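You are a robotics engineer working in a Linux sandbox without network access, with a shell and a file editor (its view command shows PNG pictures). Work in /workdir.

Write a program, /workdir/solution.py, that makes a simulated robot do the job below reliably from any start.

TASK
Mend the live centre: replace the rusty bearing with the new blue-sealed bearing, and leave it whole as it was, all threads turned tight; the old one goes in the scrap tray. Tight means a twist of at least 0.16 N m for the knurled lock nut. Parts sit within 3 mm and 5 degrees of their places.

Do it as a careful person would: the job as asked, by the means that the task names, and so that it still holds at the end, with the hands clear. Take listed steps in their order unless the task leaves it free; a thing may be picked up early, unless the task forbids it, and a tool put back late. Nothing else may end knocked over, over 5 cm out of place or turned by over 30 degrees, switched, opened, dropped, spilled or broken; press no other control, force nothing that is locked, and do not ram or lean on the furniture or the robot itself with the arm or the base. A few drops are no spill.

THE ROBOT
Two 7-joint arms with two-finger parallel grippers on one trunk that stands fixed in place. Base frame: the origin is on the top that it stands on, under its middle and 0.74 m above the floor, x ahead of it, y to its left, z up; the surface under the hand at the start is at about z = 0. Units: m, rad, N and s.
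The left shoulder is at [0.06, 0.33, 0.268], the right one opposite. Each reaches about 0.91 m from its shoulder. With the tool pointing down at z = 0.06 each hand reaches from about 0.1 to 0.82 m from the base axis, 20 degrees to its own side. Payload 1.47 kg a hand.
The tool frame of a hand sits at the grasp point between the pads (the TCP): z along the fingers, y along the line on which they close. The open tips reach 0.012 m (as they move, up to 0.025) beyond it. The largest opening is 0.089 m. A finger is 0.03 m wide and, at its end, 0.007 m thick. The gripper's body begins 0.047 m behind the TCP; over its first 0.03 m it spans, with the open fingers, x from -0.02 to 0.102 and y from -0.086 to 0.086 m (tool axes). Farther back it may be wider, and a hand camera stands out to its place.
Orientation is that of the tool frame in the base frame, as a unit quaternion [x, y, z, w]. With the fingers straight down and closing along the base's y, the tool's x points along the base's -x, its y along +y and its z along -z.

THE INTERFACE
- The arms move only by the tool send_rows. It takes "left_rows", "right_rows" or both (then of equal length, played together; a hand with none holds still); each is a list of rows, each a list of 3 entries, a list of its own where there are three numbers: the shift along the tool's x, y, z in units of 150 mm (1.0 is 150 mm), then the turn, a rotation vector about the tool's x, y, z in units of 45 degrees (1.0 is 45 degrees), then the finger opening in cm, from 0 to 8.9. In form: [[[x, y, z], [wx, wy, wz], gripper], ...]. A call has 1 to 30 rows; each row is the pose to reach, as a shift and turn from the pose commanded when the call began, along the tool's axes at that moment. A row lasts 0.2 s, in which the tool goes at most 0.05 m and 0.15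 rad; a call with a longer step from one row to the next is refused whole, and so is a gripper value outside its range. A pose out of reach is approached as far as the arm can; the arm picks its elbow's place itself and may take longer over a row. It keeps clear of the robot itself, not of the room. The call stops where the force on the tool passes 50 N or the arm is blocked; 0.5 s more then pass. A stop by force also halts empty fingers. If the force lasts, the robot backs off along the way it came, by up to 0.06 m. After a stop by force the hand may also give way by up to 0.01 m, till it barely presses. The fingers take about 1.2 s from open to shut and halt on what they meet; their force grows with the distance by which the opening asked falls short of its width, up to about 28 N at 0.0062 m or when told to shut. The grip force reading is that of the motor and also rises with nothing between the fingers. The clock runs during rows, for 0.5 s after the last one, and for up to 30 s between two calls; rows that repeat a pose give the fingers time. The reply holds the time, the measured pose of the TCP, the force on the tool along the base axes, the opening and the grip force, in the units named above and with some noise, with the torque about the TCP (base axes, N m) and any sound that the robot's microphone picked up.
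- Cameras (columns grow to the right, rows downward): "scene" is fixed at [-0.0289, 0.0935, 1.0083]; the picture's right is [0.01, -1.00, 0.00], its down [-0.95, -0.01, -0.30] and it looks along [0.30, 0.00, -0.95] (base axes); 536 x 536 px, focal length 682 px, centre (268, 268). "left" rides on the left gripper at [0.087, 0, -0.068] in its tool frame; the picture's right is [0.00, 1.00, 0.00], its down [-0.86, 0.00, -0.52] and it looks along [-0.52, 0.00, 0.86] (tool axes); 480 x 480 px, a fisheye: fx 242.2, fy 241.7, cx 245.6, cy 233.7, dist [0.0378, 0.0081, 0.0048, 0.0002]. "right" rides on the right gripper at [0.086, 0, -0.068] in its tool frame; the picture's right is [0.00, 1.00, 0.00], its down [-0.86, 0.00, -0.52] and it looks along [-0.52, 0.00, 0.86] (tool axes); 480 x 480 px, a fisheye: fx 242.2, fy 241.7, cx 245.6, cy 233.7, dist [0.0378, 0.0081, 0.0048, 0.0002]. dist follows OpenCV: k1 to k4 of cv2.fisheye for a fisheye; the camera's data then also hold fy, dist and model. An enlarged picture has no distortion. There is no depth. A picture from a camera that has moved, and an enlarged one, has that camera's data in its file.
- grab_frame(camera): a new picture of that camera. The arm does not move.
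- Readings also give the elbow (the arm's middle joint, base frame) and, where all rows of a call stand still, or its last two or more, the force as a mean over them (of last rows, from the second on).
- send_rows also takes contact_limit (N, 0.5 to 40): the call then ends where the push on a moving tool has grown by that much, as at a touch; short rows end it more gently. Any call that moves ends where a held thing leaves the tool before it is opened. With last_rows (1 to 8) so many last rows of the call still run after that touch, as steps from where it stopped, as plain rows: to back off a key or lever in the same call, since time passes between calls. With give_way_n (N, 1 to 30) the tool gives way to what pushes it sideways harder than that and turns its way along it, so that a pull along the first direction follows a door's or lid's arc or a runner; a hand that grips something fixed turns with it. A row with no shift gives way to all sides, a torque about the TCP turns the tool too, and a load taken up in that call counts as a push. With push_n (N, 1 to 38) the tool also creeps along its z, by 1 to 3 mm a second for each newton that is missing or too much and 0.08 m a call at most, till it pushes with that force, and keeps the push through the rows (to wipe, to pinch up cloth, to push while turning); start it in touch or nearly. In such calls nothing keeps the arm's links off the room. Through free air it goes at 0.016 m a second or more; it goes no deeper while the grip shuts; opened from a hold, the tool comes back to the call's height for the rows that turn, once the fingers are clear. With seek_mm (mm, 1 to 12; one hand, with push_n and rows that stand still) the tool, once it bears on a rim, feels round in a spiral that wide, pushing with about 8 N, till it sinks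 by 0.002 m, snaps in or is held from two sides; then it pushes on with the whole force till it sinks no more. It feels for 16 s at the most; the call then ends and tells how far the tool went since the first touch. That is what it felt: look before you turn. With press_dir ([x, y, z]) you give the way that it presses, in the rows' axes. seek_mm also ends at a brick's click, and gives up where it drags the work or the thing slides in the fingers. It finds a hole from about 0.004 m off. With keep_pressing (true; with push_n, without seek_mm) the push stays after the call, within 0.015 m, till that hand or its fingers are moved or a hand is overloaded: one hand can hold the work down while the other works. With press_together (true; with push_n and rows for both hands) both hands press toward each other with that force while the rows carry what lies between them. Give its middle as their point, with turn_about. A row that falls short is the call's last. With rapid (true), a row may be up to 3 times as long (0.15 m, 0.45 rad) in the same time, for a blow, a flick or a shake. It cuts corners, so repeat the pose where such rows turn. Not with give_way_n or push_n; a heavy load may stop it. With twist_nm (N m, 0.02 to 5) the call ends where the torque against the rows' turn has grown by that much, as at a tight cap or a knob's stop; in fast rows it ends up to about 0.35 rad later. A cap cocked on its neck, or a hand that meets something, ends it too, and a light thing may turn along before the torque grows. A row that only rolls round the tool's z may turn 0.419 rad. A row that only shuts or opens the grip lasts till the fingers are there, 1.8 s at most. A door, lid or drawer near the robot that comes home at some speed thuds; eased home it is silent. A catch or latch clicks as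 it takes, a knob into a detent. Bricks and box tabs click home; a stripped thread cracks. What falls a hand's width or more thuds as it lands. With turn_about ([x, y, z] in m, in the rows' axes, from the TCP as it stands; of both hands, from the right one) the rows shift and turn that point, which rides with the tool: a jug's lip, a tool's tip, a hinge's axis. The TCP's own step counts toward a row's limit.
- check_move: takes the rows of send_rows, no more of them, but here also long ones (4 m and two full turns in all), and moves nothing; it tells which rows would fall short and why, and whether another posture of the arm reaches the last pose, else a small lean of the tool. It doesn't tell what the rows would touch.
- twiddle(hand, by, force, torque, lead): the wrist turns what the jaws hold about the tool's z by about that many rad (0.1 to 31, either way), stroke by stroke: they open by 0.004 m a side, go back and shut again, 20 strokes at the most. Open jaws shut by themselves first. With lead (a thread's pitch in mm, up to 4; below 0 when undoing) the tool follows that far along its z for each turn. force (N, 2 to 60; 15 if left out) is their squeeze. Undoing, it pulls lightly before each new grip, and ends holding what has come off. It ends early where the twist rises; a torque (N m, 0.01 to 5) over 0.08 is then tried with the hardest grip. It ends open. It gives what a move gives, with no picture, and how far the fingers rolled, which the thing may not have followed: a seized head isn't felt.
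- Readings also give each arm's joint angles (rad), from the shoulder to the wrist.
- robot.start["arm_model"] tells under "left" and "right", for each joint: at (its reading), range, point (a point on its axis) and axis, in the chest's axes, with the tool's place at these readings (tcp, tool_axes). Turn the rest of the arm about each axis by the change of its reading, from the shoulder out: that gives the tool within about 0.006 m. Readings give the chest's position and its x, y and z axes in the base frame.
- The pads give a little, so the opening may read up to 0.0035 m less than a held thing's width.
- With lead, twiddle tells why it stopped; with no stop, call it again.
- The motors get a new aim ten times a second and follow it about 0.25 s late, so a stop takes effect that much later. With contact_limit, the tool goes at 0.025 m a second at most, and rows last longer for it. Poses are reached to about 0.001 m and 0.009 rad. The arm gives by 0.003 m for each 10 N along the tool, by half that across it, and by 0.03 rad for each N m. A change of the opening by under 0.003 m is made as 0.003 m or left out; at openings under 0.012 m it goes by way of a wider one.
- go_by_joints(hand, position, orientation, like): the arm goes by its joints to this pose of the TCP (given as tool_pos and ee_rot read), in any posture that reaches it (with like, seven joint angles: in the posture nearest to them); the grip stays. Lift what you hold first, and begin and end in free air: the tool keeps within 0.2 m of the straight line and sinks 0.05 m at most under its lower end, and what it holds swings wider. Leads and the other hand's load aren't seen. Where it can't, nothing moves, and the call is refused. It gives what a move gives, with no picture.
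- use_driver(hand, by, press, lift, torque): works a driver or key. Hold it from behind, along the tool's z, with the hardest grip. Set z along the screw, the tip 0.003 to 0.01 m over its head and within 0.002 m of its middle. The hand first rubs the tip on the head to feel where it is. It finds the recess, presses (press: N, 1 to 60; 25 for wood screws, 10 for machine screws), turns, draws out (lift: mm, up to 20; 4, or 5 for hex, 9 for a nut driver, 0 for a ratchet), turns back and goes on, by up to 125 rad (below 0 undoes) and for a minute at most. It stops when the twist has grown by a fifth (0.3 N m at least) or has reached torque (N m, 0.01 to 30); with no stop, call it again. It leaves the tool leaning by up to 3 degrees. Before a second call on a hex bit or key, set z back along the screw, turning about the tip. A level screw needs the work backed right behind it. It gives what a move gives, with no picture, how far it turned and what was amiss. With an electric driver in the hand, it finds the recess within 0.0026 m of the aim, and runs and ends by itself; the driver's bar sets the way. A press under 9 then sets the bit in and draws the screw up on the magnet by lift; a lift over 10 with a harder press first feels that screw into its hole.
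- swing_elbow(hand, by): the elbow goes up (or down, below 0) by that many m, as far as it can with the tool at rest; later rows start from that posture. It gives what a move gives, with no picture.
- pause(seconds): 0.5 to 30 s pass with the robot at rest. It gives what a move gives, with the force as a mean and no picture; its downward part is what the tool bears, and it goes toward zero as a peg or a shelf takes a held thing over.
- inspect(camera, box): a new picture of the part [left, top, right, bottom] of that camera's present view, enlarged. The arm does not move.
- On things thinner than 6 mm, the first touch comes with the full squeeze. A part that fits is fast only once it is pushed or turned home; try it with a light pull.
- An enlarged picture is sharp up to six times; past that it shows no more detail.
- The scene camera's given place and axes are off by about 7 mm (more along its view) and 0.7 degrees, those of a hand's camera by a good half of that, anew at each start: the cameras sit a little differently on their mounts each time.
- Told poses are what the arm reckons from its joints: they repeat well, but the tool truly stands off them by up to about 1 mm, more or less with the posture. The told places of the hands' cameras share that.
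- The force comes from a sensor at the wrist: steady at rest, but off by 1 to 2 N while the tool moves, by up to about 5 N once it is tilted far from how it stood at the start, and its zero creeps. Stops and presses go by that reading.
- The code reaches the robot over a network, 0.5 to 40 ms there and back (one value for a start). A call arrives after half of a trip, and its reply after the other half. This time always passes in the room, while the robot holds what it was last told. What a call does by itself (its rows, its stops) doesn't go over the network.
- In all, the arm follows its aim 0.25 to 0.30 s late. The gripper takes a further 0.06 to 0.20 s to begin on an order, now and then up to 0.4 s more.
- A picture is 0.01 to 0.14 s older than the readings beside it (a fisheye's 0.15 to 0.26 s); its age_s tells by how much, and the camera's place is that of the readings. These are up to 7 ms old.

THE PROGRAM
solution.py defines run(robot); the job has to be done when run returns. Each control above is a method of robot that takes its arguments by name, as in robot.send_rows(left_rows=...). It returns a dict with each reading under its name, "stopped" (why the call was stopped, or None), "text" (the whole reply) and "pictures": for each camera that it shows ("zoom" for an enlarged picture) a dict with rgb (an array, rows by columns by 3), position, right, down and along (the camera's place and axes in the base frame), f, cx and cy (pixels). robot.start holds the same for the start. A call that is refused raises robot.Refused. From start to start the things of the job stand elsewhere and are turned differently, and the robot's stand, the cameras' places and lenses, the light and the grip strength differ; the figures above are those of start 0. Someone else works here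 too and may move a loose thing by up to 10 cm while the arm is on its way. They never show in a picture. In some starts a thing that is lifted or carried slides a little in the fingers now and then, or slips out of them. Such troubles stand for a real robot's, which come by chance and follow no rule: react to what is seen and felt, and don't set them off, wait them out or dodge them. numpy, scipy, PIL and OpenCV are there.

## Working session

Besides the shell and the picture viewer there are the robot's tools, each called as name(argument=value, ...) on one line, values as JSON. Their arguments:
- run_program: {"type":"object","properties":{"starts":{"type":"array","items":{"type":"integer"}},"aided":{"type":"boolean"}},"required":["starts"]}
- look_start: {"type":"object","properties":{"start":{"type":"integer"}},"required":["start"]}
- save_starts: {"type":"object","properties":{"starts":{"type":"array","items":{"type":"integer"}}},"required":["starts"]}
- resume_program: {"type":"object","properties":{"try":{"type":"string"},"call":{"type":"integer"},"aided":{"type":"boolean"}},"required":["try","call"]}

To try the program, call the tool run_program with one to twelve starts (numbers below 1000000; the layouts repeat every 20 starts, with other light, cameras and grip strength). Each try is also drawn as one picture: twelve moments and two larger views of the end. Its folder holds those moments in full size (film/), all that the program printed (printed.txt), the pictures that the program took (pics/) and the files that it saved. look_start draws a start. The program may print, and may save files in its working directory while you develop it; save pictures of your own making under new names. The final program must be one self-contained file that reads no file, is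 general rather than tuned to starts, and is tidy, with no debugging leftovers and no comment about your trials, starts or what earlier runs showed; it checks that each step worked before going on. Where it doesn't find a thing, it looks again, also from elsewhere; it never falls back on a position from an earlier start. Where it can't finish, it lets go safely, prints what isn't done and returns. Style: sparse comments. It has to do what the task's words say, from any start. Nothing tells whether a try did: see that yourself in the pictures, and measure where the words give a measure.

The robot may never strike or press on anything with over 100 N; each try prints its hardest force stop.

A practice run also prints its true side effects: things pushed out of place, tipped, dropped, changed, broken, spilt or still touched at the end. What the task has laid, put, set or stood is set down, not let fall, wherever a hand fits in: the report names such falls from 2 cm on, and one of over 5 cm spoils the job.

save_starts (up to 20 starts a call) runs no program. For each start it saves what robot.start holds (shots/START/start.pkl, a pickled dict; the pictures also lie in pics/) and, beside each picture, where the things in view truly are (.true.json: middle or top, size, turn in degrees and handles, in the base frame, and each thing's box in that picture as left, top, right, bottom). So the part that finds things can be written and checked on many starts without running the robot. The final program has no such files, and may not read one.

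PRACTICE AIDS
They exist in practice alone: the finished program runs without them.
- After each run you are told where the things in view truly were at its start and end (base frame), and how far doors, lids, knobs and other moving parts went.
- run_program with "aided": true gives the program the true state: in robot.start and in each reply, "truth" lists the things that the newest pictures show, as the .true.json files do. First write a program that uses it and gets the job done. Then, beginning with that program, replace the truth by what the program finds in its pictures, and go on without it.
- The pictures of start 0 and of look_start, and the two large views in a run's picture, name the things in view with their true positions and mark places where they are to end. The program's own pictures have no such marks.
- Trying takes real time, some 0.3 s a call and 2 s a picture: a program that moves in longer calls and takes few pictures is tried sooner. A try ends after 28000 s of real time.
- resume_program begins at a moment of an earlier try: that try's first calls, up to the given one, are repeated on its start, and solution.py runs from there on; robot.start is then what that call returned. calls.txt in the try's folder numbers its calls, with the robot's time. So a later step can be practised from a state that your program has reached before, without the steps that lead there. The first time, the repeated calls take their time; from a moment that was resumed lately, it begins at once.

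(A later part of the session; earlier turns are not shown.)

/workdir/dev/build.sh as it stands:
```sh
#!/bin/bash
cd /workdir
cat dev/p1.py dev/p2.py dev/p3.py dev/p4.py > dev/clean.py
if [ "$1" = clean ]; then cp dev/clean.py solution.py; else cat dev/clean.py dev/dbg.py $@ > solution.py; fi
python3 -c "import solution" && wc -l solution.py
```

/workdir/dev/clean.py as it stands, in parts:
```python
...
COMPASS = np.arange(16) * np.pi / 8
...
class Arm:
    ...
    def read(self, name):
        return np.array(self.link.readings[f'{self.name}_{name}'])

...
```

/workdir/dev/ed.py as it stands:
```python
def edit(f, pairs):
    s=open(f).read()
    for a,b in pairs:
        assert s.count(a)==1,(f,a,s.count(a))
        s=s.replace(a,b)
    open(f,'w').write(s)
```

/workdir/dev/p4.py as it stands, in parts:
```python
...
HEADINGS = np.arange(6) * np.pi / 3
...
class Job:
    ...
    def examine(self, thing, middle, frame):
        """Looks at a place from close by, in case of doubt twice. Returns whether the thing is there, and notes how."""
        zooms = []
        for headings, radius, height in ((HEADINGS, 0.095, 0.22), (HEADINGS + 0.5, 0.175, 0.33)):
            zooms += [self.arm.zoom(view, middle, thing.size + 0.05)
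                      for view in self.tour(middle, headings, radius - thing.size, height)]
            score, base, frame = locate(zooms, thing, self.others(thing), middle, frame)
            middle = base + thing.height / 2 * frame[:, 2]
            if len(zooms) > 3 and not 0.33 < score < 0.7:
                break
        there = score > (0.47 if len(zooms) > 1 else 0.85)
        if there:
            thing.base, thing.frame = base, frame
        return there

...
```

```bash
cd /workdir; sed -n 165,345p runs/054_start434/log.txt | cut -c1-230
```

```text
      #145 287.2 send12 p=[0.3539, -0.2687, 0.0292] yaw=-135 tilt=0.2 F=[-0.3, -0.1, 0.5] Tz=0.000 w=0.0420 {'contact_limit': 4} stopped in row 11 (right hand): the force on the tool change
      #146 288.6 send2 p=[0.3538, -0.2687, 0.0292] yaw=-135 tilt=0.3 F=[0.0, -0.1, 0.1] Tz=-0.010 w=0.0560  
      #147 290.8 send8 p=[0.3531, -0.2689, 0.1382] yaw=-135 tilt=0.3 F=[0.1, 0.4, -0.1] Tz=-0.020 w=0.0560  
   score scrap tray ['1.00', '0.64', '0.55', '0.52']
   score scrap tray ['1.00', '0.64', '0.52', '0.51']
   share 0.82
   confirm scrap tray True 
>> fit_on blue bearing t=291 #149
>> pick_up blue bearing t=291 #149
      #150 292.6 send1 p=[0.353, -0.2689, 0.1379] yaw=-135 tilt=0.3 F=[0.4, 0.3, -0.2] Tz=-0.020 w=0.0600  
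Trying again: the hand cannot get there.
>> recover blue bearing t=293 #150
      #151 293.9 send1 p=[0.3533, -0.2691, 0.1499] yaw=-135 tilt=0.2 F=[0.2, 0.1, -0.4] Tz=-0.010 w=0.0600  
      #152 295.3 send1 p=[0.3534, -0.2691, 0.1498] yaw=-135 tilt=0.2 F=[0.1, -0.1, -0.4] Tz=-0.010 w=0.0241  
      #153 296.6 go_b p=[0.3537, -0.2691, 0.2497] yaw=-135 tilt=0.3 F=[-0.1, -0.1, -0.6] Tz=-0.020 w=0.0241  
      #154 298.6 go_b p=[0.1413, -0.0575, 0.2498] yaw=-90 tilt=0.2 F=[0.4, -0.1, -0.1] Tz=-0.010 w=0.0241  
      #155 299.7 go_b p=[0.1415, -0.0575, 0.1494] yaw=-90 tilt=0.3 F=[0.0, 0.3, 0.2] Tz=-0.020 w=0.0241  
   hover right [ 0.1416 -0.0574  0.1495] strain 0.92 q [ 1.218 -0.552  0.065  2.78   0.04   0.916  2.822]
      #157 305.9 send28 p=[0.1418, -0.0573, 0.0673] yaw=-90 tilt=0.3 F=[0.2, 0.4, 0.0] Tz=-0.010 w=0.0241 {'contact_limit': 5} 
      #158 307.7 send6 p=[0.1414, -0.0575, 0.1496] yaw=-90 tilt=0.1 F=[0.0, 0.1, 0.0] Tz=-0.020 w=0.0241  
   felt blue bearing False -5.7 mm over its seat
>> hunt blue bearing t=308 #158
      #159 309.2 go_b p=[0.1414, -0.0578, 0.33] yaw=-90 tilt=0.2 F=[0.1, 0.3, 0.2] Tz=-0.010 w=0.0241  
      #160 311.2 go_b p=[0.1036, 0.0605, 0.33] yaw=-60 tilt=0.1 F=[-0.1, 0.1, 0.2] Tz=-0.020 w=0.0241  
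      #161 312.9 go_b p=[0.1038, 0.0608, 0.3001] yaw=-60 tilt=0.0 F=[0.2, -0.2, 0.0] Tz=-0.010 w=0.0241  
      #164 314.7 go_b p=[0.1037, 0.0611, 0.4199] yaw=-60 tilt=0.1 F=[-0.2, -0.1, 0.0] Tz=-0.030 w=0.0241  
      #165 321.0 go_b p=[0.0037, 0.061, 0.4196] yaw=-120 tilt=0.1 F=[0.0, -0.2, 0.0] Tz=-0.010 w=0.0241  
      #166 322.2 go_b p=[0.0036, 0.0608, 0.299] yaw=-120 tilt=0.0 F=[-0.2, 0.2, -0.4] Tz=-0.010 w=0.0241  
   search blue bearing 2 views 0.55 0.7s [('0.96', ([0.0437, 0.1415, 0.006 ]), ([0., 0., 1.])), ('0.33', ([ 0.1477, -0.1145,  0.035 ]), ([0.71, 0.71, 0.  ])), ('0.28', ([ 0.0837, -0.0425,  0.035 ]), ([-0.71,  0.71,  0.  ])), ('0.2
   search blue bearing 2 views 0.18 0.1s [('1.00', ([0.0457, 0.1395, 0.006 ]), ([0., 0., 1.])), ('0.21', ([0.0137, 0.1315, 0.021 ]), ([-0.38,  0.92,  0.  ]))]
      #169 324.7 go_b p=[0.0036, 0.0608, 0.4207] yaw=-120 tilt=0.3 F=[0.0, 0.0, 0.4] Tz=-0.010 w=0.0241  
      #170 327.4 go_b p=[-0.0852, 0.219, 0.4192] yaw=149 tilt=0.2 F=[-0.3, -0.1, -0.6] Tz=-0.010 w=0.0241  
      REFUSED go_by_joints it found no way there; nothing moved
      #171 328.2 send1 p=[-0.0862, 0.2216, 0.4056] yaw=149 tilt=0.2 F=[-0.3, 0.1, 0.0] Tz=-0.010 w=0.0241  
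      #172 329.0 send1 p=[-0.0872, 0.2233, 0.3921] yaw=149 tilt=0.2 F=[0.3, 0.2, -0.2] Tz=-0.010 w=0.0241  
      #173 329.8 send1 p=[-0.087, 0.2233, 0.3767] yaw=149 tilt=0.2 F=[0.1, 0.1, -0.2] Tz=-0.020 w=0.0241  
      #174 330.7 send1 p=[-0.0871, 0.2236, 0.3615] yaw=149 tilt=0.2 F=[-0.1, 0.1, 0.0] Tz=-0.020 w=0.0241  
      #175 331.5 send1 p=[-0.0863, 0.2225, 0.353] yaw=149 tilt=0.2 F=[-0.3, 0.1, -0.1] Tz=-0.020 w=0.0241  
      #176 332.3 send1 p=[-0.0863, 0.2226, 0.3528] yaw=149 tilt=0.2 F=[-0.3, 0.4, -0.1] Tz=-0.010 w=0.0241  
>> back_out  t=332 #176
      #177 334.3 send7 p=[-0.0956, 0.1885, 0.3531] yaw=149 tilt=0.2 F=[0.2, 0.0, 0.0] Tz=-0.020 w=0.0241 {'contact_limit': 6} 
   SQUEEZE 170.8 cost 182.1 [-0.0954  0.1888  0.3528] [0.1765 0.0598 0.33  ] None
   examine blue bearing False [0.0457 0.1395 0.006 ]  
      #178 335.5 go_b p=[-0.0952, 0.1889, 0.4205] yaw=149 tilt=0.2 F=[0.4, 0.2, 0.0] Tz=-0.020 w=0.0241  
      #179 338.6 go_b p=[0.0919, -0.1445, 0.4202] yaw=-120 tilt=0.1 F=[0.2, 0.1, 0.2] Tz=-0.010 w=0.0241  
      #180 339.9 go_b p=[0.0919, -0.1436, 0.3004] yaw=-120 tilt=0.1 F=[0.0, -0.2, -0.2] Tz=-0.020 w=0.0241  
      #183 342.6 go_b p=[0.0416, -0.0569, 0.3003] yaw=-180 tilt=0.4 F=[0.3, 0.1, 0.1] Tz=-0.010 w=0.0241  
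      #186 344.4 go_b p=[0.0416, -0.0573, 0.4205] yaw=-180 tilt=0.2 F=[0.0, 0.0, -0.3] Tz=-0.020 w=0.0241  
      #187 346.1 go_b p=[0.0914, 0.0295, 0.4196] yaw=120 tilt=0.3 F=[0.3, 0.0, 0.3] Tz=-0.020 w=0.0241  
      #188 347.4 go_b p=[0.0915, 0.0293, 0.2997] yaw=120 tilt=0.2 F=[-0.2, 0.2, -0.3] Tz=-0.010 w=0.0241  
      #191 351.6 go_b p=[0.1917, -0.144, 0.2998] yaw=-60 tilt=0.2 F=[0.1, 0.2, 0.0] Tz=-0.020 w=0.0241  
   search blue bearing 4 views 0.55 1.8s [('0.42', ([ 0.1056, -0.0734,  0.035 ]), ([0.71, 0.71, 0.  ])), ('0.38', ([ 0.1696, -0.0174,  0.021 ]), ([0.71, 0.71, 0.  ])), ('0.34', ([ 0.1916, -0.0674,  0.035 ]), ([-0.92,  0.38,  0.  ]
   search blue bearing 4 views 0.18 0.8s [('0.42', ([ 0.1016, -0.0694,  0.035 ]), ([0.71, 0.71, 0.  ])), ('0.38', ([ 0.1556, -0.0034,  0.021 ]), ([0.71, 0.71, 0.  ])), ('0.37', ([ 0.1276, -0.1114,  0.021 ]), ([0.71, 0.71, 0.  ])),
      #194 355.8 go_b p=[0.1378, -0.1324, 0.2199] yaw=-60 tilt=0.0 F=[0.5, 0.0, -0.2] Tz=-0.030 w=0.0241  
      #197 358.3 go_b p=[0.1748, -0.0692, 0.2205] yaw=0 tilt=0.3 F=[-0.1, 0.2, 0.1] Tz=-0.020 w=0.0241  
      #200 359.8 go_b p=[0.1748, -0.0688, 0.2509] yaw=0 tilt=0.2 F=[0.3, -0.1, 0.0] Tz=-0.020 w=0.0241  
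      #201 362.4 go_b p=[0.0648, -0.0057, 0.2501] yaw=120 tilt=0.3 F=[-0.2, 0.3, -0.5] Tz=-0.020 w=0.0241  
      #202 363.3 go_b p=[0.065, -0.0058, 0.22] yaw=120 tilt=0.2 F=[0.3, -0.2, 0.1] Tz=-0.020 w=0.0241  
      #205 365.3 go_b p=[0.0646, -0.0059, 0.4204] yaw=120 tilt=0.3 F=[-0.1, -0.6, 0.1] Tz=-0.030 w=0.0241  
      #206 367.1 go_b p=[0.0287, -0.0698, 0.42] yaw=180 tilt=0.2 F=[0.3, -0.1, 0.3] Tz=-0.020 w=0.0241  
      #207 368.6 go_b p=[0.0279, -0.0696, 0.2199] yaw=180 tilt=0.1 F=[0.4, 0.0, -0.1] Tz=-0.020 w=0.0241  
      #210 371.3 go_b p=[0.0649, -0.1326, 0.2202] yaw=-120 tilt=0.1 F=[0.0, 0.0, -0.4] Tz=-0.030 w=0.0241  
   search blue bearing 5 views 0.021840329667841555 1.2s [('0.21', ([ 0.1045, -0.0845,  0.021 ]), ([0.38, 0.92, 0.  ]))]
   examine blue bearing False [ 0.1016 -0.0694  0.035 ]  
      #213 374.6 go_b p=[0.1329, -0.0806, 0.2198] yaw=-120 tilt=0.3 F=[0.0, 0.0, 0.0] Tz=-0.030 w=0.0241  
      #216 377.4 go_b p=[0.0961, -0.0165, 0.2209] yaw=-180 tilt=0.3 F=[0.1, -0.1, 0.0] Tz=-0.030 w=0.0241  
   search blue bearing 2 views 0.021840329667841555 0.6s [('0.22', ([0.1515, 0.0033, 0.021 ]), ([0., 1., 0.])), ('0.22', ([ 0.1829, -0.0292,  0.021 ]), ([-0.71,  0.71,  0.  ]))]
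      #219 379.4 go_b p=[0.0962, -0.0169, 0.2506] yaw=-180 tilt=0.2 F=[0.0, 0.2, -0.2] Tz=-0.030 w=0.0241  
      #220 380.5 go_b p=[0.0165, -0.0699, 0.3306] yaw=-151 tilt=0.4 F=[-0.3, 0.1, 0.0] Tz=-0.010 w=0.0241  
   SQUEEZE 5.2 cost 5.9 [ 0.0171 -0.0701  0.33  ] [0.0207 0.083  0.33  ] None
      #223 382.1 go_b p=[0.0172, -0.0701, 0.4203] yaw=-152 tilt=0.2 F=[0.0, -0.1, 0.1] Tz=-0.020 w=0.0241  
      #224 384.0 go_b p=[0.0204, 0.0831, 0.4201] yaw=149 tilt=0.2 F=[0.4, 0.4, -0.1] Tz=-0.020 w=0.0241  
      #225 385.1 go_b p=[0.0199, 0.083, 0.33] yaw=149 tilt=0.1 F=[0.4, 0.1, 0.3] Tz=-0.020 w=0.0241  
      #228 389.1 go_b p=[0.2825, -0.0766, 0.3304] yaw=-31 tilt=0.2 F=[-0.1, 0.3, -0.3] Tz=-0.020 w=0.0241  
      #231 391.9 go_b p=[0.147, -0.1498, 0.3295] yaw=-91 tilt=0.3 F=[0.2, 0.1, 0.1] Tz=-0.020 w=0.0241  
   search blue bearing 6 views 0.021840329667841555 0.8s [('0.25', ([ 0.132 , -0.0018,  0.035 ]), ([-0.38,  0.92,  0.  ])), ('0.21', ([ 0.163 , -0.0126,  0.023 ]), ([-0.71,  0.71,  0.  ]))]
   examine blue bearing False [ 0.1696 -0.0174  0.021 ]  
      #234 399.4 go_b p=[0.0823, -0.003, 0.2199] yaw=180 tilt=0.3 F=[0.1, 0.0, 0.2] Tz=-0.020 w=0.0241  
      #237 402.1 go_b p=[0.1193, -0.0664, 0.2201] yaw=-120 tilt=0.3 F=[0.2, 0.1, 0.0] Tz=-0.020 w=0.0241  
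   search blue bearing 2 views 0.021840329667841555 0.3s [('0.23', ([ 0.1545, -0.001 ,  0.021 ]), ([-0.71,  0.71,  0.  ])), ('0.21', ([ 0.1654, -0.0154,  0.025 ]), ([-0.92,  0.38,  0.  ]))]
      #240 405.0 go_b p=[0.0204, -0.0743, 0.3303] yaw=-151 tilt=0.2 F=[0.4, 0.5, 0.7] Tz=-0.030 w=0.0241  
   SQUEEZE 3.9 cost 4.6 [ 0.0201 -0.0744  0.33  ] [0.0237 0.0787 0.33  ] None
      #243 406.7 go_b p=[0.0204, -0.0744, 0.4198] yaw=-151 tilt=0.2 F=[-0.6, 0.2, 0.0] Tz=-0.030 w=0.0241  
      #244 408.6 go_b p=[0.0241, 0.0793, 0.4204] yaw=149 tilt=0.2 F=[0.1, 0.2, 0.2] Tz=-0.020 w=0.0241  
      #245 409.7 go_b p=[0.0239, 0.0792, 0.3302] yaw=149 tilt=0.2 F=[0.2, 0.2, 0.1] Tz=-0.010 w=0.0241  
      #248 413.6 go_b p=[0.2852, -0.0805, 0.3307] yaw=-31 tilt=0.3 F=[0.1, 0.5, 0.5] Tz=-0.020 w=0.0241  
      #251 416.4 go_b p=[0.1503, -0.1547, 0.3299] yaw=-91 tilt=0.3 F=[0.1, 0.0, -0.5] Tz=-0.020 w=0.0241  
   search blue bearing 6 views 0.021840329667841555 1.0s [('0.24', ([ 0.1332, -0.0023,  0.035 ]), ([-0.38,  0.92,  0.  ])), ('0.22', ([ 0.1666, -0.0162,  0.0238]), ([-0.71,  0.71,  0.  ]))]
   examine blue bearing False [ 0.1556 -0.0034  0.021 ]  
      #254 421.0 go_b p=[0.0149, -0.1473, 0.3] yaw=60 tilt=0.3 F=[0.2, 0.1, 0.0] Tz=-0.020 w=0.0241  
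      #257 422.9 go_b p=[0.0145, -0.1479, 0.4198] yaw=60 tilt=0.2 F=[0.2, -0.2, -0.4] Tz=-0.030 w=0.0241  
      #258 424.4 go_b p=[-0.0859, -0.1473, 0.42] yaw=120 tilt=0.1 F=[0.0, 0.1, -0.6] Tz=-0.020 w=0.0241  
      #259 425.6 go_b p=[-0.085, -0.1476, 0.3] yaw=120 tilt=0.1 F=[0.3, -0.1, 0.1] Tz=-0.010 w=0.0241  
   search blue bearing 2 views 0.55 0.8s [('0.34', ([ 0.0988, -0.0881,  0.0216]), ([0.65, 0.65, 0.41])), ('0.31', ([ 0.1488, -0.1201,  0.035 ]), ([-0.38,  0.92,  0.  ])), ('0.27', ([0.0348, 0.1359, 0.0128]), ([ 0.32, -0.13,  0.94]
   search blue bearing 2 views 0.18 0.0s []
      #262 429.6 go_b p=[0.055, -0.1112, 0.2198] yaw=180 tilt=0.3 F=[0.2, 0.3, -0.2] Tz=-0.020 w=0.0241  
      #265 432.0 go_b p=[0.0911, -0.0482, 0.2199] yaw=120 tilt=0.2 F=[0.2, 0.2, -0.1] Tz=-0.030 w=0.0241  
      #268 433.4 go_b p=[0.0908, -0.0476, 0.2506] yaw=120 tilt=0.4 F=[0.2, 0.6, -0.1] Tz=-0.030 w=0.0241  
      #269 436.0 go_b p=[0.2006, -0.1114, 0.2503] yaw=0 tilt=0.2 F=[-0.4, 0.3, 0.0] Tz=-0.040 w=0.0241  
      #270 436.9 go_b p=[0.2007, -0.1117, 0.2199] yaw=-0 tilt=0.1 F=[0.3, -0.1, 0.0] Tz=-0.020 w=0.0241  
      #273 439.3 go_b p=[0.164, -0.1752, 0.2196] yaw=-60 tilt=0.3 F=[0.2, 0.3, -0.3] Tz=-0.020 w=0.0241  
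   search blue bearing 4 views 0.021840329667841555 0.8s [('0.28', ([ 0.1392, -0.1107,  0.035 ]), ([0.38, 0.92, 0.  ])), ('0.21', ([ 0.1075, -0.095 ,  0.021 ]), ([-0.71,  0.71,  0.  ])), ('0.20', ([ 0.1432, -0.1332,  0.021 ]), ([1
   examine blue bearing False [ 0.1276 -0.1114  0.021 ]  
      #276 442.1 go_b p=[0.135, -0.1509, 0.2201] yaw=-60 tilt=0.0 F=[0.1, -0.2, -0.4] Tz=-0.020 w=0.0241  
      #279 444.7 go_b p=[0.172, -0.0877, 0.2206] yaw=-0 tilt=0.3 F=[-0.2, -0.4, 0.3] Tz=-0.020 w=0.0241  
      #282 446.1 go_b p=[0.1719, -0.0884, 0.2505] yaw=-0 tilt=0.2 F=[0.2, 0.1, -0.2] Tz=-0.020 w=0.0241  
      #283 448.7 go_b p=[0.062, -0.0245, 0.25] yaw=120 tilt=0.3 F=[0.2, 0.3, 0.0] Tz=-0.020 w=0.0241  
      #284 449.6 go_b p=[0.0618, -0.0246, 0.2197] yaw=120 tilt=0.3 F=[0.0, 0.1, -0.3] Tz=-0.020 w=0.0241  
      #287 451.6 go_b p=[0.0623, -0.0242, 0.4203] yaw=120 tilt=0.2 F=[0.0, 0.0, 0.2] Tz=-0.030 w=0.0241  
      #288 453.4 go_b p=[0.0259, -0.0883, 0.42] yaw=180 tilt=0.2 F=[-0.2, -0.2, -0.1] Tz=-0.020 w=0.0241  
      #289 454.9 go_b p=[0.0257, -0.0879, 0.2202] yaw=180 tilt=0.1 F=[-0.1, 0.7, 0.2] Tz=-0.010 w=0.0241  
      #292 457.6 go_b p=[0.0622, -0.1513, 0.2206] yaw=-120 tilt=0.3 F=[-0.2, 0.2, -0.1] Tz=-0.020 w=0.0241  
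   search blue bearing 5 views 0.021840329667841555 1.0s [('0.23', ([ 0.114 , -0.0957,  0.021 ]), ([0.38, 0.92, 0.  ])), ('0.21', ([ 0.0964, -0.0778,  0.021 ]), ([0., 1., 0.]))]
   examine blue bearing False [ 0.0988 -0.0881  0.0216]  
      #295 461.2 go_b p=[0.1185, -0.0669, 0.2205] yaw=180 tilt=0.3 F=[-0.2, -0.1, -0.4] Tz=-0.020 w=0.0241  
      #298 462.6 go_b p=[0.1184, -0.0677, 0.2502] yaw=180 tilt=0.3 F=[0.1, 0.1, -0.3] Tz=-0.020 w=0.0241  
      #299 467.5 go_b p=[0.2278, -0.1309, 0.2501] yaw=-60 tilt=0.2 F=[-0.1, 0.5, 0.3] Tz=-0.020 w=0.0241  
      #300 468.4 go_b p=[0.228, -0.1308, 0.2206] yaw=-60 tilt=0.1 F=[0.3, 0.4, -0.4] Tz=-0.030 w=0.0241  
   search blue bearing 2 views 0.021840329667841555 0.4s [('0.30', ([ 0.2027, -0.0712,  0.035 ]), ([-0.71,  0.71,  0.  ])), ('0.22', ([ 0.1817, -0.0487,  0.035 ]), ([0.92, 0.38, 0.  ]))]
      #303 470.9 go_b p=[0.199, -0.2244, 0.3301] yaw=-91 tilt=0.4 F=[-0.6, 0.2, 0.3] Tz=-0.030 w=0.0241  
      #306 473.4 go_b p=[0.3338, -0.1508, 0.33] yaw=-31 tilt=0.2 F=[0.2, 0.1, 0.1] Tz=-0.020 w=0.0241  
   SQUEEZE 29.4 cost 36.0 [ 0.3335 -0.1509  0.33  ] [0.2063 0.0819 0.33  ] None
      #309 477.2 go_b p=[0.0717, 0.0083, 0.3301] yaw=149 tilt=0.3 F=[0.3, 0.3, -0.3] Tz=-0.030 w=0.0241  
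      #312 479.7 go_b p=[0.0686, -0.1449, 0.3299] yaw=-151 tilt=0.1 F=[-0.3, -0.1, -0.3] Tz=-0.020 w=0.0241  
   search blue bearing 6 views 0.021840329667841555 0.8s [('0.27', ([ 0.1976, -0.0743,  0.0327]), ([1., 0., 0.]))]
   examine blue bearing False [ 0.1916 -0.0674  0.035 ]  
      #315 483.5 go_b p=[0.2187, -0.2346, 0.3003] yaw=-180 tilt=0.4 F=[-0.1, 0.3, 0.0] Tz=-0.020 w=0.0241  
      #318 486.1 go_b p=[0.2687, -0.1472, 0.3004] yaw=120 tilt=0.1 F=[-0.4, 0.3, -0.2] Tz=-0.020 w=0.0241  
      #321 488.5 go_b p=[0.3679, -0.1473, 0.2997] yaw=60 tilt=0.1 F=[-0.2, 0.0, 0.0] Tz=-0.030 w=0.0241  
      #324 490.6 go_b p=[0.4184, -0.2339, 0.2999] yaw=0 tilt=0.3 F=[0.0, 0.0, 0.0] Tz=-0.020 w=0.0241  
      #327 492.9 go_b p=[0.3678, -0.3212, 0.2999] yaw=-60 tilt=0.1 F=[-0.1, 0.4, -0.1] Tz=-0.020 w=0.0241  
      #330 495.4 go_b p=[0.268, -0.3203, 0.2997] yaw=-120 tilt=0.2 F=[-0.5, 0.2, -0.4] Tz=-0.030 w=0.0241  
   search blue bearing 6 views 0.55 2.5s [('0.34', ([0.0443, 0.1279, 0.0181]), ([0.25, 0.6 , 0.76])), ('0.33', ([ 0.1563, -0.1201,  0.035 ]), ([0., 1., 0.])), ('0.31', ([ 0.0803, -0.0481,  0.035 ]), ([-0.92,  0.38,  0.  ])), ('0.3
   search blue bearing 6 views 0.18 0.3s []
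      #333 500.1 go_b p=[0.2682, -0.3206, 0.3287] yaw=-120 tilt=0.1 F=[0.0, 0.2, -0.3] Tz=-0.030 w=0.0241  
      #334 505.6 go_b p=[-0.0287, 0.1278, 0.3294] yaw=-180 tilt=0.3 F=[0.0, 0.1, -0.3] Tz=-0.020 w=0.0241  
      #335 506.9 go_b p=[-0.0285, 0.128, 0.2194] yaw=-180 tilt=0.3 F=[-0.1, 0.2, 0.3] Tz=-0.020 w=0.0241  
      #338 508.9 go_b p=[-0.0284, 0.1275, 0.4201] yaw=-180 tilt=0.2 F=[0.1, 0.2, -0.2] Tz=-0.020 w=0.0241  
      #339 510.9 go_b p=[0.0078, 0.0643, 0.4199] yaw=-120 tilt=0.0 F=[-0.3, 0.0, 0.2] Tz=-0.020 w=0.0241  
      REFUSED go_by_joints it found no way there; nothing moved
      #340 511.9 send2 p=[0.0077, 0.0719, 0.3876] yaw=-120 tilt=0.1 F=[0.3, 0.1, 0.0] Tz=-0.030 w=0.0241  
      #341 512.9 send2 p=[0.0067, 0.077, 0.3542] yaw=-120 tilt=0.0 F=[-0.5, 0.0, 0.2] Tz=-0.020 w=0.0241  
      #342 513.9 send2 p=[0.0067, 0.0792, 0.3203] yaw=-120 tilt=0.0 F=[0.0, 0.0, 0.1] Tz=-0.020 w=0.0241  
      #343 514.7 send2 p=[0.0067, 0.0781, 0.3112] yaw=-120 tilt=0.0 F=[-0.2, 0.3, -0.6] Tz=-0.020 w=0.0241  
>> back_out  t=515 #343
      #344 516.9 send8 p=[0.0167, 0.0448, 0.3104] yaw=-120 tilt=0.0 F=[-0.1, 0.0, -0.1] Tz=-0.020 w=0.0241 {'contact_limit': 6} 
   search blue bearing 1 views 0.021840329667841555 0.1s [('1.00', ([0.0448, 0.1395, 0.006 ]), ([0., 0., 1.])), ('0.28', ([0.0255, 0.1135, 0.021 ]), ([-0.71,  0.71,  0.  ]))]
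      #345 518.1 go_b p=[0.0166, 0.0428, 0.4204] yaw=-120 tilt=0.1 F=[0.2, -0.1, 0.4] Tz=-0.030 w=0.0241  
      #346 520.9 go_b p=[-0.0853, 0.2196, 0.4202] yaw=149 tilt=0.4 F=[-0.2, -0.1, 0.1] Tz=-0.020 w=0.0241  
      REFUSED go_by_joints it found no way there; nothing moved
      #347 521.7 send1 p=[-0.0853, 0.2222, 0.4066] yaw=149 tilt=0.4 F=[0.0, 0.5, 0.2] Tz=-0.020 w=0.0241  
      #348 522.7 send1 p=[-0.0865, 0.2239, 0.3919] yaw=149 tilt=0.4 F=[-0.3, 0.4, 0.0] Tz=-0.010 w=0.0241  
      #349 523.6 send1 p=[-0.0863, 0.2243, 0.3778] yaw=149 tilt=0.2 F=[0.0, -0.7, 0.1] Tz=-0.020 w=0.0241  
      #350 524.4 send1 p=[-0.0865, 0.2238, 0.3624] yaw=149 tilt=0.4 F=[0.0, 0.2, 0.5] Tz=-0.020 w=0.0241  
      #351 525.2 send1 p=[-0.0864, 0.223, 0.3542] yaw=149 tilt=0.2 F=[-0.7, 0.4, 0.0] Tz=-0.020 w=0.0241  
      #352 526.0 send1 p=[-0.0864, 0.223, 0.354] yaw=149 tilt=0.4 F=[-0.8, 0.3, 0.2] Tz=-0.020 w=0.0241  
>> back_out  t=526 #352
      #353 527.9 send7 p=[-0.0955, 0.1888, 0.3536] yaw=149 tilt=0.4 F=[-0.2, 0.5, 0.1] Tz=-0.020 w=0.0241 {'contact_limit': 6} 
   SQUEEZE 174.2 cost 185.7 [-0.0955  0.1892  0.354 ] [0.1756 0.0598 0.33  ] None
   search blue bearing 1 views 0.021840329667841555 0.1s [('1.00', ([0.0442, 0.1397, 0.006 ]), ([0., 0., 1.])), ('0.22', ([0.0665, 0.1574, 0.021 ]), ([-0.92,  0.38,  0.  ])), ('0.21', ([0.0665, 0.1207, 0.021 ]), ([0.92, 0.38, 0.  
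   examine blue bearing True [0.0443 0.1279 0.0181]  [0. 0. 1.]
>> fit_on blue bearing t=528 #353
>> pick_up blue bearing t=528 #353
      #354 529.4 send1 p=[-0.0956, 0.1887, 0.3536] yaw=149 tilt=0.2 F=[-0.2, 0.5, 0.1] Tz=-0.010 w=0.0600  
   SQUEEZE 11.1 cost 18.3 [-0.0955  0.1892  0.354 ] [0.0763 0.0621 0.1401] None
      #355 534.0 go_b p=[0.076, 0.062, 0.1406] yaw=112 tilt=48.7 F=[-0.6, -0.1, -0.2] Tz=-0.090 w=0.0600  
   hover right [0.0763 0.0621 0.1401] strain 9.60 q [ 1.408 -0.323  0.068  2.805  1.894  0.401 -2.241]
   score blue bearing ['1.00', '0.20']
   score blue bearing ['1.00', '0.21']
   share 0.50
   confirm blue bearing True 
      #359 540.1 go_b p=[0.044, 0.1404, 0.1376] yaw=23 tilt=0.2 F=[-0.5, 0.1, 0.2] Tz=-0.030 w=0.0600  
   hover right [0.0441 0.1405 0.1373] strain 0.16 q [ 1.562  0.117  0.045  2.178 -0.01   0.846  1.22 ]
      #361 543.1 send12 p=[0.0435, 0.1406, 0.0791] yaw=23 tilt=0.2 F=[-0.2, 0.2, 0.0] Tz=-0.020 w=0.0600 {'contact_limit': 10} 
      #362 547.3 send18 p=[0.0433, 0.1402, 0.0255] yaw=23 tilt=0.2 F=[-0.3, 0.1, -0.2] Tz=-0.010 w=0.0600 {'contact_limit': 5} 
      #363 548.8 send2 p=[0.0431, 0.1408, 0.0255] yaw=23 tilt=0.2 F=[0.0, -0.1, -0.2] Tz=-0.020 w=0.0420  
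>> centre blue bearing t=549 #363
      #364 550.8 send5 p=[0.0435, 0.1407, 0.0252] yaw=113 tilt=0.2 F=[-0.4, -0.1, -0.1] Tz=-0.020 w=0.0539  
      #365 552.4 send2 p=[0.0439, 0.1411, 0.0257] yaw=113 tilt=0.2 F=[0.1, 0.2, 0.5] Tz=-0.030 w=0.0420  
      #366 554.4 send8 p=[0.0434, 0.1406, 0.1196] yaw=113 tilt=0.3 F=[0.1, 0.0, -0.7] Tz=-0.030 w=0.0420  
   SQUEEZE 26.8 cost 68.6 [0.0441 0.1405 0.1196] [ 0.1416 -0.0573  0.1373] blue bearing
```

```bash
cd /workdir; ls runs/054_start434/ | tr '\n' ' '; echo; cat dev/x4.py; cat dev/t22.py; sed -n 120,200p dev/dbg.py; cat dev/seed.sh
```

```text
calls.txt film film.png log.txt pics printed.txt room.png search_168.pkl search_193.pkl search_212.pkl search_218.pkl search_233.pkl search_239.pkl search_253.pkl search_261.pkl search_275.pkl search_294.pkl search_302.pkl search_314.pkl search_332.pkl search_344.pkl search_353.pkl search_412.pkl search_419.pkl search_428.pkl solution.py state_105.pkl state_113.pkl state_122.pkl state_128.pkl state_135.pkl state_149.pkl state_20.pkl state_26.pkl state_34.pkl state_353.pkl state_366.pkl state_378.pkl state_428.pkl state_452.pkl state_466.pkl state_479.pkl state_492.pkl state_505.pkl state_573.pkl state_586.pkl state_89.pkl state_97.pkl 
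def run(robot):
    RUN, K, FIRST, LAST, MISSES = next(c for c in CASES if abs(pickle.load(open('/workdir/runs/%s/state_%d.pkl' % c[:2], 'rb'))['readings']['clock'] - robot.start['clock']) < 0.5)
    j = load_state(robot, '/workdir/runs/%s/state_%d.pkl' % (RUN, K))
    j.misses = MISSES; j.link.calls_left = max(j.link.calls_left, 600)
    steps = list(j.steps())[FIRST:LAST]
    try:
        while steps:
            steps[0][1](); steps.pop(0)
        print('The steps are done.')
    except (Trouble, Mishap, robot.Refused) as trouble:
        print(f'Giving up: {trouble}.')
    j.withdraw()
import sys,os
sys.path.insert(0,'/workdir'); os.chdir('/tmp')
exec(open('/workdir/dev/clean.py').read()+open('/workdir/dev/dbg.py').read())
print=_print
class R:
    start={}
    Refused=Exception
j=load_state(R(),'/workdir/runs/%s/state_%s.pkl'%tuple(sys.argv[1:3]))
arm=j.arm; pilot=j.pilot
print('at',arm.pos,arm.read('joint angles'),arm.held and arm.held.name,[ (t.name,t.base) for t in j.things]); print('walls',j.room.walls)
def blame(joints,opening,spare=()):
    middles,radii=arm.spheres(joints,opening)
    things=[t for t in j.things if t.base is not None and t not in (arm.held,*spare)]
    obs={'other':pilot.other.gap(middles),**{t.name:t.gap(middles) for t in things},**{'solid%d'%k:distance(middles,s) for k,s in enumerate(j.room.solids)},
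         **{'wall%d'%k:o-middles@w for k,(w,o) in enumerate(j.room.walls)}}
    room=j.room.gap(middles); obs['cells']=np.where(room<np.min([v for k,v in obs.items() if k[:4] in('soli','wall')],0)-1e-9,room,9)
    out=[]
    for k,v in obs.items():
        for s in np.nonzero(v-radii<0.01)[0]: out.append('%s:s%d:%.0f'%(k,s,1000*(v[s]-radii[s])))
    return ' '.join(out)+' effort %.1f'%arm.effort(joints)
def hover(self, places, rots, lift, opening, extra=0.0, spare=()):
    behind = places + lift * way_back(rots)
    joints = arm.posture(behind, rots)
    a,b=self.cost(places, rots, opening, spare), self.strain(joints, opening, spare)
    cost = a+b + extra
    cost = cost + 0.1 * np.nan_to_num(abs(joints - arm.read('joint angles')).max(-1))
    ex=extra+0*cost
    for k in np.argsort(cost)[:int(sys.argv[4]) if len(sys.argv)>4 else 6]:
        print('%.2f (%.1f %.1f %.1f)'%(cost[k],a[k],b[k],ex[k]),places[k],'pitch %.2f'%np.arcsin(rots[k][2,0]),joints[k].round(2),'|',blame(arm.posture(places[k],rots[k]),opening,spare))
    k=np.argmin(cost); pos,rot=behind[k],rots[k]
    for height in (0, 0.17, 0.2, 0.25, 0.33, 0.42):
        stops = [(np.append(at[:2], height), axes) for at, axes in ((arm.pos, arm.rot), (pos, rot)) if at[2] < height - 0.01] + [(pos, rot)]
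        js = [arm.read('joint angles'), *[arm.posture(*stop) for stop in stops]]
        path = np.concatenate([np.linspace(*leg, 30) for leg in zip(js, js[1:])])
        strain = self.strain(path, arm.opening)
        print(height,'max %.2f mean %.2f'%(strain.max(),strain.mean()),np.argmax(strain),blame(path[np.argmax(strain)],arm.opening))
    sys.exit()
Pilot.hover=hover
exec(sys.argv[3])
    r = self.routes(pos, rot)[0]
    if not r[1] < 3: print('   SQUEEZE %.1f cost %.1f' % (r[1], r[0]), self.arm.pos, pos, self.arm.held and self.arm.held.name)
    return _travel(self, pos, rot, *a)
Pilot.travel = _newtravel
_fetch = Job.fetch
def _newfetch(self, part):
    save_state(self); _fetch(self, part); save_state(self)
Job.fetch = _newfetch
_hover = Pilot.hover
def _newhover(self, *a, **k):
    r = _hover(self, *a, **k)
    if self.arm.held and 'truth' in self.arm.link.readings: peek(JOB[0])
    return r
Pilot.hover = _newhover
_wrap(Pilot, 'back_out')
#!/bin/bash
cd /workdir; echo "$1" > dev/x0.py; dev/build.sh dev/x0.py ${2:-dev/x1.py}
```

```bash
cd /workdir; ls -d runs/*_start* | awk -F'_start' '$2%20==14' | while read d; do echo $d $(wc -l < $d/calls.txt) $(grep -c Trying $d/printed.txt) $(tail -1 $d/printed.txt | cut -c1-80); done; grep -h "est \|spot blue" runs/0[45]*_start*[13579]4/log.txt 2>/dev/null | head -5
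```

```text
runs/008_start14 306 0 #308 499.8 send4 p=[0.142, -0.0562, 0.2203] yaw=-180 tilt=0.0 F=[0.5, 0.0,
runs/010_start14 320 0 undone 0.2 [-0.05 0.09 -0.26]
runs/011_start14 358 0 {'name': 'knurled lock nut', 'centre': [0.141, -0.057, 0.084], 'size': [0.03, 0.
runs/015_start14 135 1 #135 227.1 send1 p=[0.1923, -0.1418, 0.3199] yaw=-60 tilt=0.2 F=[0.2, -0.1
runs/018_start34 863 1 Giving up: the cone head is not to be found. Not done: fit the cone head.
runs/020_start34 366 7 #366 547.7 send12 p=[0.3535, -0.2656, 0.2071] yaw=135 tilt=22.9 F=[0.4, -0
runs/021_start34 253 1 The steps are done.
runs/022_start34 415 4 The steps are done.
runs/023_start74 901 19 Giving up: the lock nut could not be handled. Not done: fit the lock nut; fit th
runs/024_start94 500 10 Giving up: the blue bearing could not be handled. Not done: fit the blue bearing
runs/026_start154 477 0 The live centre is mended.
runs/029_start34 214 0
runs/030_start34 284 1 Trying again: the fingers have not closed on the rusty bearing as they should.
runs/031_start174 265 9 Giving up: the red bearing could not be handled. Not done: take off the red bear
runs/032_start174 627 1 The steps are done.
runs/033_start194 1120 12 The live centre is mended.
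runs/034_start214 596 14 Giving up: the blue bearing could not be handled. Not done: fit the blue bearing
runs/035_start214 1500 11 Giving up: too many attempts. Not done: fit the blue bearing; fit the spacer; fi
runs/035_start234 571 13 Giving up: the rusty bearing could not be handled. Not done: put the rusty beari
runs/038_start254 643 5 The live centre is mended.
runs/039_start234 281 0 Giving up: the rusty bearing is not to be found.
runs/040_start234 795 12 Giving up: the rusty bearing could not be handled.
runs/041_start214 801 3 Giving up: the blue bearing is not to be found.
runs/043_start274 578 4 The live centre is mended.
runs/044_start314 509 2 The live centre is mended.
runs/045_start334 365 0 The live centre is mended.
runs/046_start354 363 0 The live centre is mended.
runs/052_start374 340 0 The live centre is mended.
runs/053_start394 666 3 The live centre is mended.
runs/054_start414 354 0 The live centre is mended.
runs/054_start434 601 2 The live centre is mended.
   examine rusty bearing True [0.1978 0.016  0.021 ] est [0.1937 0.012  0.021 ] true [0.201, 0.02, 0.02] tilt 55 z [-0.005, 0.045] @479 err [-3.1 -3.8  1. ] [0.7071 0.7071 0.    ]
   examine rusty bearing True [0.1977 0.016  0.021 ] est [0.1936 0.0119 0.021 ] true [0.201, 0.02, 0.02] tilt 55 z [-0.005, 0.045] @520 err [-3.1 -3.9  1. ] [0.7071 0.7071 0.    ]
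   examine rusty bearing True [0.1996 0.0159 0.021 ] est [0.1965 0.0102 0.021 ] true [0.201, 0.02, 0.02] tilt 55 z [-0.005, 0.045] @561 err [-2.2 -4.2  1. ] [0.3827 0.9239 0.    ]
   examine rusty bearing True [0.1965 0.0182 0.021 ] est [0.1956 0.0111 0.021 ] true [0.201, 0.02, 0.02] tilt 55 z [-0.005, 0.045] @602 err [-3.1 -3.4  1. ] [0.3827 0.9239 0.    ]
   examine rusty bearing True [0.1996 0.0151 0.021 ] est [0.1961 0.0106 0.021 ] true [0.201, 0.02, 0.02] tilt 55 z [-0.005, 0.045] @656 err [-2.6 -3.9  1. ] [0.3827 0.9239 0.    ]
```

```bash
cd /workdir; for k in 1 2 3 4; do cp dev/p$k.py dev/p${k}_v9.py; done; cat > /tmp/e.py <<'EOF'
exec(open('dev/ed.py').read())
edit('dev/p4.py',[('''        """Looks at a place from close by, in case of doubt twice. Returns whether the thing is there, and notes how."""
        zooms = []
        for headings, radius, height in ((HEADINGS, 0.095, 0.22), (HEADINGS + 0.5, 0.175, 0.33)):
''','''        """Looks at a place from close by, again if in doubt. Returns whether the thing is there, and notes how."""
        zooms = []
        for headings, radius, height in ((HEADINGS, 0.095, 0.22), (HEADINGS + 0.5, 0.175, 0.33), (COMPASS, 0.1, 0.25)):
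'''),
('''            if len(zooms) > 3 and not 0.33 < score < 0.7:
''','''            if (len(zooms) > 3 and not 0.33 < score < 0.7) or (len(zooms) > 1 and height > 0.3):
''')])
EOF
python3 /tmp/e.py; dev/seed.sh "CASES=[('054_start434',149,6,7,0)]" dev/x4.py; sed -n 145,152p runs/054_start434/calls.txt | cut -c1-150
```

```text
1560 solution.py
145 287.2 s send_rows
146 288.6 s send_rows
147 290.8 s send_rows
148 291.1 s grab_frame
149 291.1 s inspect
150 292.6 s send_rows
151 293.9 s send_rows
152 295.3 s send_rows
```

resume_program(try="054_start434", call=149, aided=true)

```text
start 434: the program ran to its end; ended at 395 s after 75 calls; force stops 0; side effects: none; picture: runs/055_start434/film.png
truly, at the start (base frame, m): blue-sealed bearing middle [0.044, 0.141, 0.006], turned 24.0 degrees; cone head middle [0.141, -0.057, 0.076], turned -45.0 degrees; centre scrap top [0.354, -0.269, 0.004], turned -45.0 degrees; leaflet middle [0.355, 0.022, 0.133], turned -35.0 degrees; red valve middle [0.523, -0.424, 0.038], turned -45.0 degrees; blue valve middle [0.481, -0.382, 0.038], turned -45.0 degrees; yellow valve middle [0.566, -0.466, 0.038], turned -45.0 degrees; valve block middle [0.523, -0.424, 0.008], turned -45.0 degrees; scrap tray middle [0.354, -0.269, 0.014], turned -45.0 degrees; leaflet middle [0.827, -0.347, 0.133], turned -45.0 degrees
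truly, at the end (base frame, m): blue-sealed bearing middle [0.142, -0.056, 0.042], turned 2.0 degrees; brass spacer middle [0.049, -0.095, 0.009], turned 0.0 degrees; red-sealed bearing middle [0.404, -0.398, 0.006], turned -68.0 degrees; cone head middle [0.306, -0.455, 0.044], turned 135.0 degrees; knurled lock nut middle [0.269, -0.154, 0.007], turned 15.0 degrees; rusty bearing middle [0.354, -0.268, 0.01], turned -90.0 degrees; centre scrap top [0.354, -0.268, 0.004], turned -45.0 degrees; leaflet middle [0.355, 0.022, 0.133], turned -35.0 degrees; scrap tray middle [0.354, -0.268, 0.014], turned -45.0 degrees
Trying again: the hand cannot get there.
The steps are done.
```

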